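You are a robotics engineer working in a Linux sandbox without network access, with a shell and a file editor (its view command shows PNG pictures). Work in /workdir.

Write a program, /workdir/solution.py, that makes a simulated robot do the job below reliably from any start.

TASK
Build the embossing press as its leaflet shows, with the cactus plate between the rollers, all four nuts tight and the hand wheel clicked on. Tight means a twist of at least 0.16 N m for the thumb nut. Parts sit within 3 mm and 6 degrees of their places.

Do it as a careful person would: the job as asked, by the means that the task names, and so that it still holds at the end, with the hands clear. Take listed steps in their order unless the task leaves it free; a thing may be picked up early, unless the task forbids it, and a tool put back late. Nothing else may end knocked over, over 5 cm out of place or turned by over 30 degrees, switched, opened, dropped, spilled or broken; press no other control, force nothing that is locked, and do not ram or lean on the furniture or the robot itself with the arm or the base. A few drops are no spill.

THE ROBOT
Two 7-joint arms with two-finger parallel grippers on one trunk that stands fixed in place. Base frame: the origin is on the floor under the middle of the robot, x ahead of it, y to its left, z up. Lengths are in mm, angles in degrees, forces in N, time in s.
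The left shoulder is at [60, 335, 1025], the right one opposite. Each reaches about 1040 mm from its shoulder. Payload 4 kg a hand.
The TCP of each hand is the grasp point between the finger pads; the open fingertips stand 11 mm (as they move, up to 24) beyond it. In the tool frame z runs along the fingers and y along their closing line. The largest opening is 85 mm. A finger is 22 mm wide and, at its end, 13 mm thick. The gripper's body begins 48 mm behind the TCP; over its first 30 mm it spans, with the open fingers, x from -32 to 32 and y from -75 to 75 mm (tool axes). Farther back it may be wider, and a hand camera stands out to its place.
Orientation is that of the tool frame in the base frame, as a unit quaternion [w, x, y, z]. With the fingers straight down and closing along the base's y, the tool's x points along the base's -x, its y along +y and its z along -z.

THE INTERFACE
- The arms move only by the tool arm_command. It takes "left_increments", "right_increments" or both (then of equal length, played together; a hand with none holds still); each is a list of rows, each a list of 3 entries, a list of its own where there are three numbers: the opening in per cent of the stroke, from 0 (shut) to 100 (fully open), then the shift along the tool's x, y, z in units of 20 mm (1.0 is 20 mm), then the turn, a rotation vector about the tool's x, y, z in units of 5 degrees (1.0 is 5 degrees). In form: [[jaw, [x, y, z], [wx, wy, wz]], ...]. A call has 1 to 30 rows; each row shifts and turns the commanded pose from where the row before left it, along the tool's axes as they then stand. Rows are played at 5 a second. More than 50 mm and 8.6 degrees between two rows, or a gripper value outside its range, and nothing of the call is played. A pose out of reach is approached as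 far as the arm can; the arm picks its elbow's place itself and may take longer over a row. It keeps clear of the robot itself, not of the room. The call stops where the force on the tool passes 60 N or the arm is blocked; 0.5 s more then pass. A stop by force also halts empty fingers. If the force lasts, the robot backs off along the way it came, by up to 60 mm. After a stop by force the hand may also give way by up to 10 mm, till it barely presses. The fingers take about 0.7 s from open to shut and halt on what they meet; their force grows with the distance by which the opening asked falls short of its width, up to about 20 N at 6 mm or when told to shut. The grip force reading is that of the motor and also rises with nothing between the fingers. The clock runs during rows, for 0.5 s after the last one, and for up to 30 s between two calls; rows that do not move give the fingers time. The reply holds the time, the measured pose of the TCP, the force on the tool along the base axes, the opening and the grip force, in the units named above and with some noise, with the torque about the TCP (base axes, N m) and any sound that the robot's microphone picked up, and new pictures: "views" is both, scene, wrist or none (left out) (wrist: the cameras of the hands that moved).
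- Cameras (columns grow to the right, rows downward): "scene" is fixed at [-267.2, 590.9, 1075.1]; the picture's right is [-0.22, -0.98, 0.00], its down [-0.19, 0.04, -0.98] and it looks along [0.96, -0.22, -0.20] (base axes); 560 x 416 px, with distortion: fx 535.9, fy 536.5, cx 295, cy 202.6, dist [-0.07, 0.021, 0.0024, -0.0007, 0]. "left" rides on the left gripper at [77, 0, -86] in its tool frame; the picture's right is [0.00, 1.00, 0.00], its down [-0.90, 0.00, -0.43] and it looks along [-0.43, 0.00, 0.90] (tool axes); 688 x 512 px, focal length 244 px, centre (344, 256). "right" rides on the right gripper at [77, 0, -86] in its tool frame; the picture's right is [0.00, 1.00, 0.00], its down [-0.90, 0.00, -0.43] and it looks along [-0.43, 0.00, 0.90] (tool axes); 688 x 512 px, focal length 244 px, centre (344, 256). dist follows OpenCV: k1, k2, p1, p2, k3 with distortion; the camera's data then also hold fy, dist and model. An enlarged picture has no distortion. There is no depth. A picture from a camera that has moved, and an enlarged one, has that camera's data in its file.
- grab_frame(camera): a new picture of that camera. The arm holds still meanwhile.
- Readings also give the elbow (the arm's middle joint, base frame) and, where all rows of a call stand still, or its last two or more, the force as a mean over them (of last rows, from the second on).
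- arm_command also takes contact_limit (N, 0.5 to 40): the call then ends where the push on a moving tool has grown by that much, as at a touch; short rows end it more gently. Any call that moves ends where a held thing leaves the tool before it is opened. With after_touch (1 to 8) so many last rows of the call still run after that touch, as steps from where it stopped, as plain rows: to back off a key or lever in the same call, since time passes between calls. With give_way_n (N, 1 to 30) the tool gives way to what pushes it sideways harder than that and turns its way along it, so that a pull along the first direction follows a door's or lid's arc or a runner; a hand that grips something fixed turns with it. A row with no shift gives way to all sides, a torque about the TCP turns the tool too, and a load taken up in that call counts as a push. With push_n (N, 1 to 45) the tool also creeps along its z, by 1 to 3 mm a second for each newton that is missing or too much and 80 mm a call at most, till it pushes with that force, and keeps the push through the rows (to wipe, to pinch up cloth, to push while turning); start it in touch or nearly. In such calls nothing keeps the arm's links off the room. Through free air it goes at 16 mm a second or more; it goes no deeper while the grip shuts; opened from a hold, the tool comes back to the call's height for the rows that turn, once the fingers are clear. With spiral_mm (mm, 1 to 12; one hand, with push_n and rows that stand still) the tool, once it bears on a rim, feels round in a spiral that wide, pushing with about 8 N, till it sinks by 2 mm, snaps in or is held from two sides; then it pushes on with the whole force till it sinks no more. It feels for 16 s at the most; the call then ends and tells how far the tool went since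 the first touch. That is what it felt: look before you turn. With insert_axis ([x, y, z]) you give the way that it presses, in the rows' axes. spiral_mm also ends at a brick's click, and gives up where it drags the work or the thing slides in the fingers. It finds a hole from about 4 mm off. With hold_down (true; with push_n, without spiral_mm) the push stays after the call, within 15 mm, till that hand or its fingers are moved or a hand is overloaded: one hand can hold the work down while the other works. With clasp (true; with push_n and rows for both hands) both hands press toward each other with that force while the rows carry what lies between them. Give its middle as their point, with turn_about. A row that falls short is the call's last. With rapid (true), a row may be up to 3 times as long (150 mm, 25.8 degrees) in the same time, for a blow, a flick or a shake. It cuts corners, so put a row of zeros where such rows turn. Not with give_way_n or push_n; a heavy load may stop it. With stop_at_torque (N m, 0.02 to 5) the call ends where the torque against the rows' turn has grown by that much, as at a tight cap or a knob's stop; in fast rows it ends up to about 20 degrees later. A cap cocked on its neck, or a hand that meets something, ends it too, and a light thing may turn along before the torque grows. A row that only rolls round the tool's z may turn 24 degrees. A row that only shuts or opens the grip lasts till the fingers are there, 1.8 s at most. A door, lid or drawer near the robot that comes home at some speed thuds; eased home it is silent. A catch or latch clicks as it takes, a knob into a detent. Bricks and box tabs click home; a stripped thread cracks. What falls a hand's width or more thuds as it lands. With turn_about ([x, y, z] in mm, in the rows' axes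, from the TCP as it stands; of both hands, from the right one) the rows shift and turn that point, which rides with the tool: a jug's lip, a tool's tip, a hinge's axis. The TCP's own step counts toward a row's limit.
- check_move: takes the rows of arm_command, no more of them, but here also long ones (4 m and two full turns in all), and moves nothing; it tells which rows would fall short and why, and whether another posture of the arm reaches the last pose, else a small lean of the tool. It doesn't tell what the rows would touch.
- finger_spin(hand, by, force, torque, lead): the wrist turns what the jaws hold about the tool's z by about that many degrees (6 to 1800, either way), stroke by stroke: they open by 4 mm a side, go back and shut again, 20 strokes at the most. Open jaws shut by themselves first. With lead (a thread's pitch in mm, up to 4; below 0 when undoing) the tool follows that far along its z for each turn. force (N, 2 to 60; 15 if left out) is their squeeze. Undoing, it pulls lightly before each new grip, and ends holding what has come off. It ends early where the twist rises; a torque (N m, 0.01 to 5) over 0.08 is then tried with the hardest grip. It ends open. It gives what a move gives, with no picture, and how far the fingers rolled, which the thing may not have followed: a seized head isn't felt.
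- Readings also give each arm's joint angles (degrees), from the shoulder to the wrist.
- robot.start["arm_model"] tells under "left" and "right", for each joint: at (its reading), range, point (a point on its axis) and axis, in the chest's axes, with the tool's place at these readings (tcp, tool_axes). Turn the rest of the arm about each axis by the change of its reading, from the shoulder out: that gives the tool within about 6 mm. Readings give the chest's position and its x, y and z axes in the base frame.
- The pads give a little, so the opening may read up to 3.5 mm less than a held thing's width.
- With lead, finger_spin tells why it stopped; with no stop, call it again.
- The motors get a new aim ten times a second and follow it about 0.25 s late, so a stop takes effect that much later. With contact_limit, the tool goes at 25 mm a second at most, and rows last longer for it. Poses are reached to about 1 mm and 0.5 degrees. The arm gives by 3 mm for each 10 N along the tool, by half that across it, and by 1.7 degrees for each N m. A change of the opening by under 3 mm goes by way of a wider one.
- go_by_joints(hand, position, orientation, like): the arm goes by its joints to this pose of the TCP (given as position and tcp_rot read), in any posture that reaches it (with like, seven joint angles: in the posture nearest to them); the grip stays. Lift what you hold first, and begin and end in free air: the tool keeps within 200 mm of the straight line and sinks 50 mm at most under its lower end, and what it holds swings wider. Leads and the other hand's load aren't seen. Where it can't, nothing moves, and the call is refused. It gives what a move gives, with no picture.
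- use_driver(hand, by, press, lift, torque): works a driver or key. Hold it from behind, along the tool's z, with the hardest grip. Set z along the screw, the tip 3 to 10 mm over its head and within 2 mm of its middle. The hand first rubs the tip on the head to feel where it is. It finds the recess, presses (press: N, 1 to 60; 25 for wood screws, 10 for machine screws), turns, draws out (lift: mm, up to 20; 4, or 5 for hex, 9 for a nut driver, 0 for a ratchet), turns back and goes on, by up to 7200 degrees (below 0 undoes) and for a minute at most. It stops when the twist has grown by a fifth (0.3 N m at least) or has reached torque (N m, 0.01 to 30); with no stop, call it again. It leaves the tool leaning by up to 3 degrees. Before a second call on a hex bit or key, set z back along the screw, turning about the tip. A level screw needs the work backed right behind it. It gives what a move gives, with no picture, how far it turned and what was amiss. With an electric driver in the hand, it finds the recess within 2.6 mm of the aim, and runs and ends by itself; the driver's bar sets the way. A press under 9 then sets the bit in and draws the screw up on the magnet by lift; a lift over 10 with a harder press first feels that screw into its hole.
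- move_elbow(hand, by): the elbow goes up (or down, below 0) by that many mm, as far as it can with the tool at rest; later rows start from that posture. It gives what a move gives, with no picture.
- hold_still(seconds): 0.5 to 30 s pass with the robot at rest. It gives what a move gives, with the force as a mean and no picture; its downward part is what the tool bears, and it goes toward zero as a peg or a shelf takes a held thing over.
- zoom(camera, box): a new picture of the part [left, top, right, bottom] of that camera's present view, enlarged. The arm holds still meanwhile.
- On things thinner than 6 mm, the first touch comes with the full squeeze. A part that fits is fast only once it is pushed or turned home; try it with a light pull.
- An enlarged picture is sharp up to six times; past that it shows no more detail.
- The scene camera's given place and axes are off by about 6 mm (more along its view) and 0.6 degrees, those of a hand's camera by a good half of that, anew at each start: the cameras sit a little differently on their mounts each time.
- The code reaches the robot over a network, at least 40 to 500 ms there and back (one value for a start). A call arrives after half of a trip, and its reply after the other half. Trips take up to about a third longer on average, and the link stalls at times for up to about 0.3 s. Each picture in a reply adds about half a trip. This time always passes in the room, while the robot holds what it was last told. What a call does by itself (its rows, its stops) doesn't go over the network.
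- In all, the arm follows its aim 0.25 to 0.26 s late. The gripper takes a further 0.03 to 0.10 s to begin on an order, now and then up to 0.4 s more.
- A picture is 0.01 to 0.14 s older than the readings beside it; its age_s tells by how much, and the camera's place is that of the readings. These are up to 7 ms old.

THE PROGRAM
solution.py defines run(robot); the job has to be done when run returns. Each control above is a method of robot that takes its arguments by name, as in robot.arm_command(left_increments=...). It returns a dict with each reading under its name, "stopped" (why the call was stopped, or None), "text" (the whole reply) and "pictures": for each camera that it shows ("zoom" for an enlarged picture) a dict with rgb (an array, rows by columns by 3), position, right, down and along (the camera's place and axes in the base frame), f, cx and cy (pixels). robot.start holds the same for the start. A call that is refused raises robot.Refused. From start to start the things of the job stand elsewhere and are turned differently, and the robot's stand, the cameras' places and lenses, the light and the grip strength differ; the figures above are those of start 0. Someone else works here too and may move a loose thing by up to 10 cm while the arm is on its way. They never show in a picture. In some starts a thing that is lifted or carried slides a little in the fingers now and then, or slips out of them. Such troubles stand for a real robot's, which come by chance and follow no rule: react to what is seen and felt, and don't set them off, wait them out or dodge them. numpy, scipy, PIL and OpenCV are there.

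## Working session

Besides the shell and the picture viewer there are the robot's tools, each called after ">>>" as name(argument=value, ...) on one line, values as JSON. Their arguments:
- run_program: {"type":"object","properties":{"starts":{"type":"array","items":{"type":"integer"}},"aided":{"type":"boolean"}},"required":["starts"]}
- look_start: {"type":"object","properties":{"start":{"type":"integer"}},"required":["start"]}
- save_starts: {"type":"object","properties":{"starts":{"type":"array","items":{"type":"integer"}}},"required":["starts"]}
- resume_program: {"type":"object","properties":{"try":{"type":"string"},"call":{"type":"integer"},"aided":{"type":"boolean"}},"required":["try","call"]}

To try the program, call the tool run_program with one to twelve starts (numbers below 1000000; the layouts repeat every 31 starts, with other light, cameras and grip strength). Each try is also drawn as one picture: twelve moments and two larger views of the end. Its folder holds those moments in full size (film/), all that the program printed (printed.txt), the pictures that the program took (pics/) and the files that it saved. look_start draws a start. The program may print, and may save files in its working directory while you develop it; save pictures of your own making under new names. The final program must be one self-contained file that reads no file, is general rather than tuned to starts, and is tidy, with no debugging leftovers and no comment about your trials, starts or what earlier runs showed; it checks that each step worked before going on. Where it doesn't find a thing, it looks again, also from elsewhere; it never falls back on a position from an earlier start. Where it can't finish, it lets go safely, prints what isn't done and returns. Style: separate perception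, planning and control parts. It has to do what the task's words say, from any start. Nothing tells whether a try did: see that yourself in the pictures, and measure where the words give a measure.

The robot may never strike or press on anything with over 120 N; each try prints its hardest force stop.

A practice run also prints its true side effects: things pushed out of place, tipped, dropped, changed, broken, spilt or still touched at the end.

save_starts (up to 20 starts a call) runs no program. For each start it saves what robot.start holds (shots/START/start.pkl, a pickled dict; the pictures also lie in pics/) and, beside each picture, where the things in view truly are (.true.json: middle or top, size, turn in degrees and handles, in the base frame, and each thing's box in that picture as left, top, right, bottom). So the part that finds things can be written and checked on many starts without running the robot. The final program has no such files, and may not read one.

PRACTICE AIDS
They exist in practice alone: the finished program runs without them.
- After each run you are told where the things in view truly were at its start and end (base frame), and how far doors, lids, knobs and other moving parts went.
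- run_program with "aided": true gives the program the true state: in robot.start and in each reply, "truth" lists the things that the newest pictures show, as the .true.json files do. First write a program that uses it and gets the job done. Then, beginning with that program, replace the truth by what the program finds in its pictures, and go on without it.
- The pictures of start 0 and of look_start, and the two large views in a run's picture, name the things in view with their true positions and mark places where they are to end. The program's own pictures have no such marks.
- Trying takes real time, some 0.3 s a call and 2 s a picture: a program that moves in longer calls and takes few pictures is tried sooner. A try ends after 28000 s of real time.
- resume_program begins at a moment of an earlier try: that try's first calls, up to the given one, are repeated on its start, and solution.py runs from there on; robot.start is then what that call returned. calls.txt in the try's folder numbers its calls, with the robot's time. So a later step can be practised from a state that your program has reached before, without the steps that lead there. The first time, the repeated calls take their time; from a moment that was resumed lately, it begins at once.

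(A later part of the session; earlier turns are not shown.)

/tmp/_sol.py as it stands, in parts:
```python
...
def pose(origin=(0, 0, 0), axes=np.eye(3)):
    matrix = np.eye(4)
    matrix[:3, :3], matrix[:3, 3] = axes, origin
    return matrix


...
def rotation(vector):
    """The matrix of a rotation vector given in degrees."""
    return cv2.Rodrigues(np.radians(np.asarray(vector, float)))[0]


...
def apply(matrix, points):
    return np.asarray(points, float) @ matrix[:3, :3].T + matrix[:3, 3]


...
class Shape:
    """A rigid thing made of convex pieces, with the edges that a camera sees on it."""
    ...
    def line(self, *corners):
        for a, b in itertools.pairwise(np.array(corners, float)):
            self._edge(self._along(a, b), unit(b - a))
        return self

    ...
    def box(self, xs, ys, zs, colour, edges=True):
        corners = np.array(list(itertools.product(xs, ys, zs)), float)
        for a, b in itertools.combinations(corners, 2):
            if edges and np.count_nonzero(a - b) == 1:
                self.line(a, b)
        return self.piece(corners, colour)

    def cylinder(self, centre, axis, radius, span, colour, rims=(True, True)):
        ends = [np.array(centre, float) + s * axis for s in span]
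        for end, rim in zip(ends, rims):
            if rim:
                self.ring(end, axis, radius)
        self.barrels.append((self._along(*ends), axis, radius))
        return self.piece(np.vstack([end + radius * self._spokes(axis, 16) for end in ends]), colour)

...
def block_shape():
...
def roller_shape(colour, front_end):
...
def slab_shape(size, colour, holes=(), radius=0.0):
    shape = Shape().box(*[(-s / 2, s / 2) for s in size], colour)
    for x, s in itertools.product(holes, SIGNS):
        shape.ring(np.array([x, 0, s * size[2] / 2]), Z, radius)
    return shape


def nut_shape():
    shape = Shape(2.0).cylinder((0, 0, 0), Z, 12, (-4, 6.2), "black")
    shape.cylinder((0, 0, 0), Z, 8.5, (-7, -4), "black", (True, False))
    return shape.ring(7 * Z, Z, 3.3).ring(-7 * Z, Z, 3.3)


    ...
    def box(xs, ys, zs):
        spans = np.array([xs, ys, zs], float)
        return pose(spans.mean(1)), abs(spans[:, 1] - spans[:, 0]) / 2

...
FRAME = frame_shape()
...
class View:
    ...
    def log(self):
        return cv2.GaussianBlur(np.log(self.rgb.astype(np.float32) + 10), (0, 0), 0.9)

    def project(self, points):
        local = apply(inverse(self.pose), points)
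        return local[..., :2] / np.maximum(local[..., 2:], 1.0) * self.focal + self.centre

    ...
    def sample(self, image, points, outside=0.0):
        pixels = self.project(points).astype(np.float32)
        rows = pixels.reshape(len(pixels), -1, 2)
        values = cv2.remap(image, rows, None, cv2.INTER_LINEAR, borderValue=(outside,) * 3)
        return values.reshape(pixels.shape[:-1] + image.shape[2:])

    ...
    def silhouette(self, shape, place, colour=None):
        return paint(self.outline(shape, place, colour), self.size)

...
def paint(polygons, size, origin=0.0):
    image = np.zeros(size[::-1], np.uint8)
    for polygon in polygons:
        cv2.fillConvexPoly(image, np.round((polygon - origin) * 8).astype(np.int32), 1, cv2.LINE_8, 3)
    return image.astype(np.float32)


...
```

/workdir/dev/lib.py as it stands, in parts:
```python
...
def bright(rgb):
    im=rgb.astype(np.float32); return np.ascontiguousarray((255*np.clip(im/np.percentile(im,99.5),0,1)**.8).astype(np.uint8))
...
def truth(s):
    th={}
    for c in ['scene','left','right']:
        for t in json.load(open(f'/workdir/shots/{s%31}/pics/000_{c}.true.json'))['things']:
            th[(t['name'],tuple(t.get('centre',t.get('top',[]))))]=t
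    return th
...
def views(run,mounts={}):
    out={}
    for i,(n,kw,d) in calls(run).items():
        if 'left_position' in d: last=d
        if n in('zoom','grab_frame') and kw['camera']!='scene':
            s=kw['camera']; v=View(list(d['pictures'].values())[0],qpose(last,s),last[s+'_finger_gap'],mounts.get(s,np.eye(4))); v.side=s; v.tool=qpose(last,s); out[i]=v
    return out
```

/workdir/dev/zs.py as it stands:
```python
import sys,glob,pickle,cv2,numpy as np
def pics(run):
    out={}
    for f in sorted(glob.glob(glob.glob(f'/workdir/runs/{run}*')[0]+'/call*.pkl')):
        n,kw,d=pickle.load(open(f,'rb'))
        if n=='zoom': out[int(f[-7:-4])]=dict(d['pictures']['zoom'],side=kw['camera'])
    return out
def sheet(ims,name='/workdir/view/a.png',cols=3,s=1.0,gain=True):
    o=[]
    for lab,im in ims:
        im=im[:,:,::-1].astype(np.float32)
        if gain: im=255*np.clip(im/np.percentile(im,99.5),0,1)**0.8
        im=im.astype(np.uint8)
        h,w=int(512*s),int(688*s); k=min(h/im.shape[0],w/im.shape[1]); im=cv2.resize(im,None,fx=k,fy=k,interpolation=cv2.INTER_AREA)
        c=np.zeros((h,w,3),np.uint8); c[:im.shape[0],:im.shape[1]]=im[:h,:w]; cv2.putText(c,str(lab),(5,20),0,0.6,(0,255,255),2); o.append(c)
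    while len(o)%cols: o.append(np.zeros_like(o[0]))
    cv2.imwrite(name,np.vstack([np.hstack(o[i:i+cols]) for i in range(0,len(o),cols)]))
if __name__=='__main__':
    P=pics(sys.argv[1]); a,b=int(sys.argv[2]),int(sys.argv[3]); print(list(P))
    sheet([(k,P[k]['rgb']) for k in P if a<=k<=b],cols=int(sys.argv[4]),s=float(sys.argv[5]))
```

View /workdir/view/a.png

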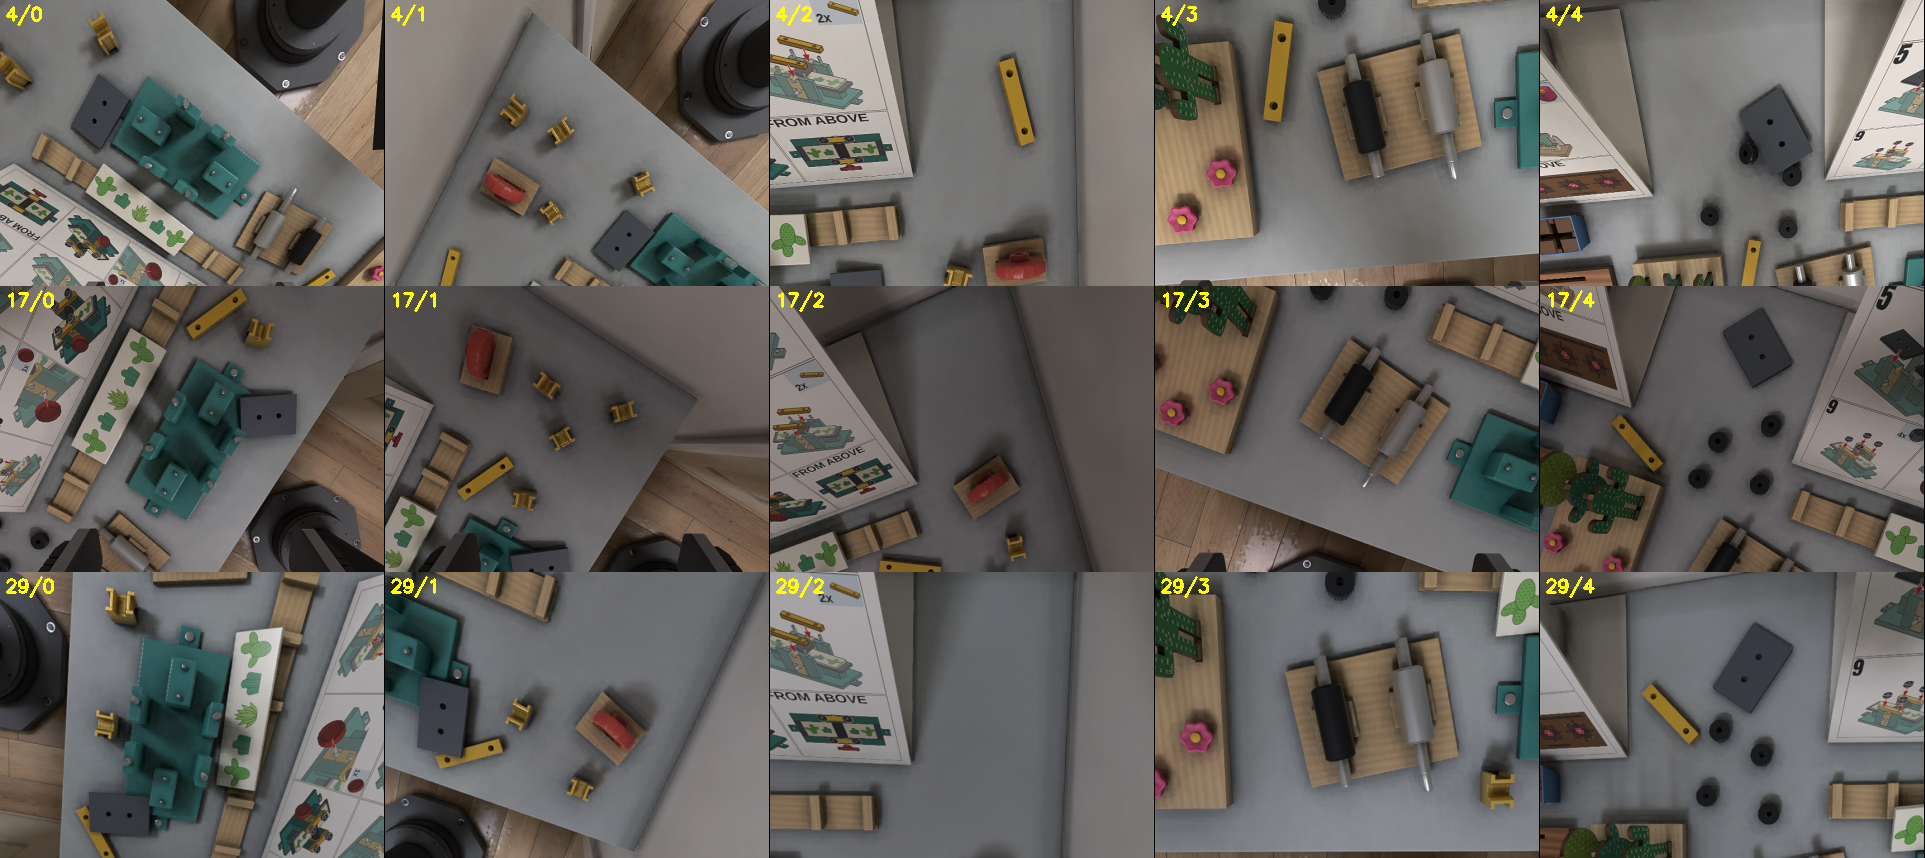

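```bash
cd /workdir; cat > /tmp/t7.py <<'E'
import sys; sys.path.insert(0,'/workdir/dev')
from lib import *
D=pickle.load(open('/workdir/dev/cal12.pkl','rb'))
SH={'brass bearing block':(block_shape(),'brass',0),'feed table':(slab_shape((80,54,6),'slate'),'slate',0),'yellow cap bar':(slab_shape((84,16,10),'yellow'),'yellow',0),'thumb nut':(nut_shape(),'black',0),'red hand wheel':(Shape().cylinder((0,0,8),Y,18,(-8,2),'red'),'red',0),'black roller':(roller_shape('black',-53),'black',0),'steel roller':(Shape().cylinder((0,9.5,0),Y,12,(-28,28),'steel'),'steel',0),'cactus embossing plate':(slab_shape((170,52,6),'cream'),'cream',0),'roller cradle':(Shape().box((-12,12),(-45,45),(0,1),'wood'),'wood',0)}
S={}
for s,(side,m,F,rec) in D.items():
    V=views(f'012_start{s}',{side:m}); T=truth(s)
    c=[np.array(c) for (n,c) in T if n in('black roller','steel roller')]
    if len(c)==2: T[('roller cradle',tuple((c[0]+c[1])/2-[0,0,14]))]=dict(yaw=[t['yaw'] for (n,c),t in T.items() if n=='black roller'][0])
    for k in range(5):
        v=V[rec[k]]; L=np.log(cv2.GaussianBlur(v.rgb.astype(np.float32),(0,0),1)+4); C=np.dstack([L[...,0]-L[...,1],L[...,2]-L[...,1],L[...,1]])
        bench=paint([v.project(apply(F,[(-350,-130,0),(390,-130,0),(390,90,0),(-350,90,0)]))]+[v.project(apply(F,[(a,90,0),(b,90,0),(b,350,0),(a,350,0)])) for a,b in((-410,-230),(240,390))],v.size)*v.clear>0
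        tab=np.median(C[bench],0); q=bench&(abs(C-tab)[...,:2].max(2)<.1)
        S.setdefault('tab',[]).append(tab[None]); S.setdefault('bench',[]).append((C[q]-tab)[::50])
        for (n,c),t in T.items():
            if n in SH:
                sh,col,_=SH[n]; mk=cv2.erode(v.silhouette(sh,pose(c,rotation(t['yaw']*Z)),col)*v.clear,np.ones((7,7)))>0
                if mk.sum()>100: S.setdefault(n,[]).append((C[mk]-tab)[::5])
        mk=cv2.erode(v.silhouette(FRAME,F,'teal')*v.clear,np.ones((7,7)))>0
        if mk.sum()>100: S.setdefault('teal',[]).append((C[mk]-tab)[::50])
for n,x in S.items():
    M=np.array([np.median(a,0) for a in x]); A=np.vstack(x)
    print(f'{n[:14]:14s}',*[f'{k}: px {np.percentile(A[:,i],[3,15,50,85,97])} med {np.percentile(M[:,i],[2,98])}' for i,k in enumerate(('r','b','l'))],sep='\n   ')
print(np.vstack(S['tab'])[:20].T)
E
python3 /tmp/t7.py
```

```text
tab           
   r: px [-0.05 -0.03 -0.01  0.01  0.03] med [-0.05  0.03]
   b: px [-0.04 -0.03  0.    0.04  0.05] med [-0.05  0.05]
   l: px [4.36 4.5  4.65 4.79 4.88] med [4.34 4.9 ]
bench         
   r: px [-0.03 -0.01 -0.    0.01  0.04] med [-0.    0.01]
   b: px [-0.05 -0.01  0.    0.01  0.07] med [0.   0.01]
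   l: px [-0.78 -0.21  0.02  0.15  0.31] med [0.   0.17]
brass bearing 
   r: px [0.15 0.19 0.23 0.29 0.35] med [0.18 0.26]
   b: px [-1.12 -0.92 -0.69 -0.51 -0.33] med [-0.85 -0.54]
   l: px [-0.86 -0.61 -0.29  0.11  0.4 ] med [-0.48  0.05]
steel roller  
   r: px [-0.01  0.01  0.03  0.05  0.1 ] med [0.01 0.06]
   b: px [-0.13 -0.05 -0.02  0.    0.02] med [-0.06 -0.  ]
   l: px [-0.31 -0.17 -0.01  0.17  0.55] med [-0.23  0.22]
cactus embossi
   r: px [-0.52 -0.34  0.04  0.06  0.07] med [0.01 0.05]
   b: px [-0.65 -0.53 -0.08 -0.06 -0.05] med [-0.11 -0.06]
   l: px [-0.15  0.06  0.4   0.5   0.63] med [0.03 0.64]
yellow cap bar
   r: px [-0.03  0.22  0.24  0.26  0.31] med [-0.02  0.27]
   b: px [-1.12 -1.06 -0.98 -0.71  0.07] med [-1.07  0.06]
   l: px [-1.05 -0.48  0.06  0.12  0.26] med [-0.59  0.3 ]
thumb nut     
   r: px [-0.04 -0.02  0.01  0.04  0.07] med [-0.03  0.05]
   b: px [-0.01  0.02  0.05  0.08  0.1 ] med [0.02 0.1 ]
   l: px [-2.42 -1.45 -1.33 -1.22 -0.68] med [-1.46 -0.6 ]
roller cradle 
   r: px [0.16 0.17 0.18 0.19 0.2 ] med [0.16 0.19]
   b: px [-0.29 -0.27 -0.25 -0.23 -0.2 ] med [-0.26 -0.2 ]
   l: px [-0.16 -0.1  -0.02  0.06  0.13] med [-0.11  0.12]
teal          
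   r: px [-0.84 -0.66 -0.57 -0.48 -0.04] med [-0.64 -0.04]
   b: px [-0.08 -0.05 -0.02 -0.    0.02] med [-0.04  0.07]
   l: px [-1.18 -0.81 -0.34 -0.11  0.  ] med [-0.56 -0.04]
feed table    
   r: px [-0.06 -0.05 -0.03 -0.01  0.  ] med [-0.05 -0.  ]
   b: px [0.04 0.06 0.08 0.09 0.1 ] med [0.06 0.09]
   l: px [-0.87 -0.62 -0.56 -0.39 -0.08] med [-0.67 -0.07]
red hand wheel
   r: px [0.64 0.79 0.89 0.93 0.95] med [0.85 0.93]
   b: px [-0.2  -0.15 -0.12 -0.09 -0.05] med [-0.13 -0.09]
   l: px [-0.98 -0.84 -0.75 -0.6  -0.38] med [-0.86 -0.57]
black roller  
   r: px [-0.04 -0.02  0.02  0.09  0.16] med [-0.    0.07]
   b: px [-0.18 -0.04  0.01  0.06  0.09] med [-0.04  0.03]
   l: px [-1.78 -1.68 -1.49 -1.3  -0.9 ] med [-1.59 -1.27]
[[-0.    0.01  0.01  0.01  0.01 -0.03 -0.01  0.   -0.02 -0.01 -0.05 -0.03 -0.03 -0.03 -0.03 -0.   -0.    0.01  0.01  0.01]
 [-0.   -0.   -0.   -0.01 -0.   -0.01 -0.   -0.02 -0.   -0.    0.05  0.05  0.04  0.04  0.05 -0.01 -0.01 -0.01 -0.02 -0.01]
 [ 4.47  4.55  4.45  4.52  4.61  4.65  4.6   4.4   4.68  4.64  4.66  4.72  4.79  4.76  4.82  4.77  4.76  4.78  4.75  4.84]]
```

```bash
cd /workdir; cat > /tmp/t8.py <<'E'
import sys; sys.path.insert(0,'/workdir/dev')
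from lib import *
D=pickle.load(open('/workdir/dev/cal12.pkl','rb'))
def ortho(v,F,x0,x1,y0,y1,z,k):
    xs,ys=np.meshgrid(np.arange(x0,x1,1/k),np.arange(y1,y0,-1/k)); im=v.sample(bright(v.rgb),apply(F,np.stack([xs,ys,0*xs+z],-1))).copy()
    for x in range(-1000,500,50):
        if x0<x<x1: cv2.line(im,(int((x-x0)*k),0),(int((x-x0)*k),8),(255,0,0)); cv2.putText(im,str(x),(int((x-x0)*k)-14,20),0,.4,(255,0,0))
    for y in range(-200,500,50):
        if y0<y<y1: cv2.line(im,(0,int((y1-y)*k)),(8,int((y1-y)*k)),(255,0,0)); cv2.putText(im,str(y),(10,int((y1-y)*k)+4),0,.4,(255,0,0))
    return im
rows=[]
for ss in ((0,23),(11,30)):
    r=[]
    for s in ss:
        side,m,F,rec=D[s]; V=views(f'012_start{s}',{side:m}); r.append(ortho(V[rec[4]+1],F,-900,50,-150,380,0,1))
    rows.append(np.hstack(r))
side,m,F,rec=D[17]; V=views('012_start17',{side:m}); a=ortho(V[rec[0]],F,-237.5,237.5,70,185,16,4)
cv2.imwrite('/workdir/view/a.png',np.vstack(rows+[a])[:,:,::-1])
E
python3 /tmp/t8.py
```

```text
(no output)
```

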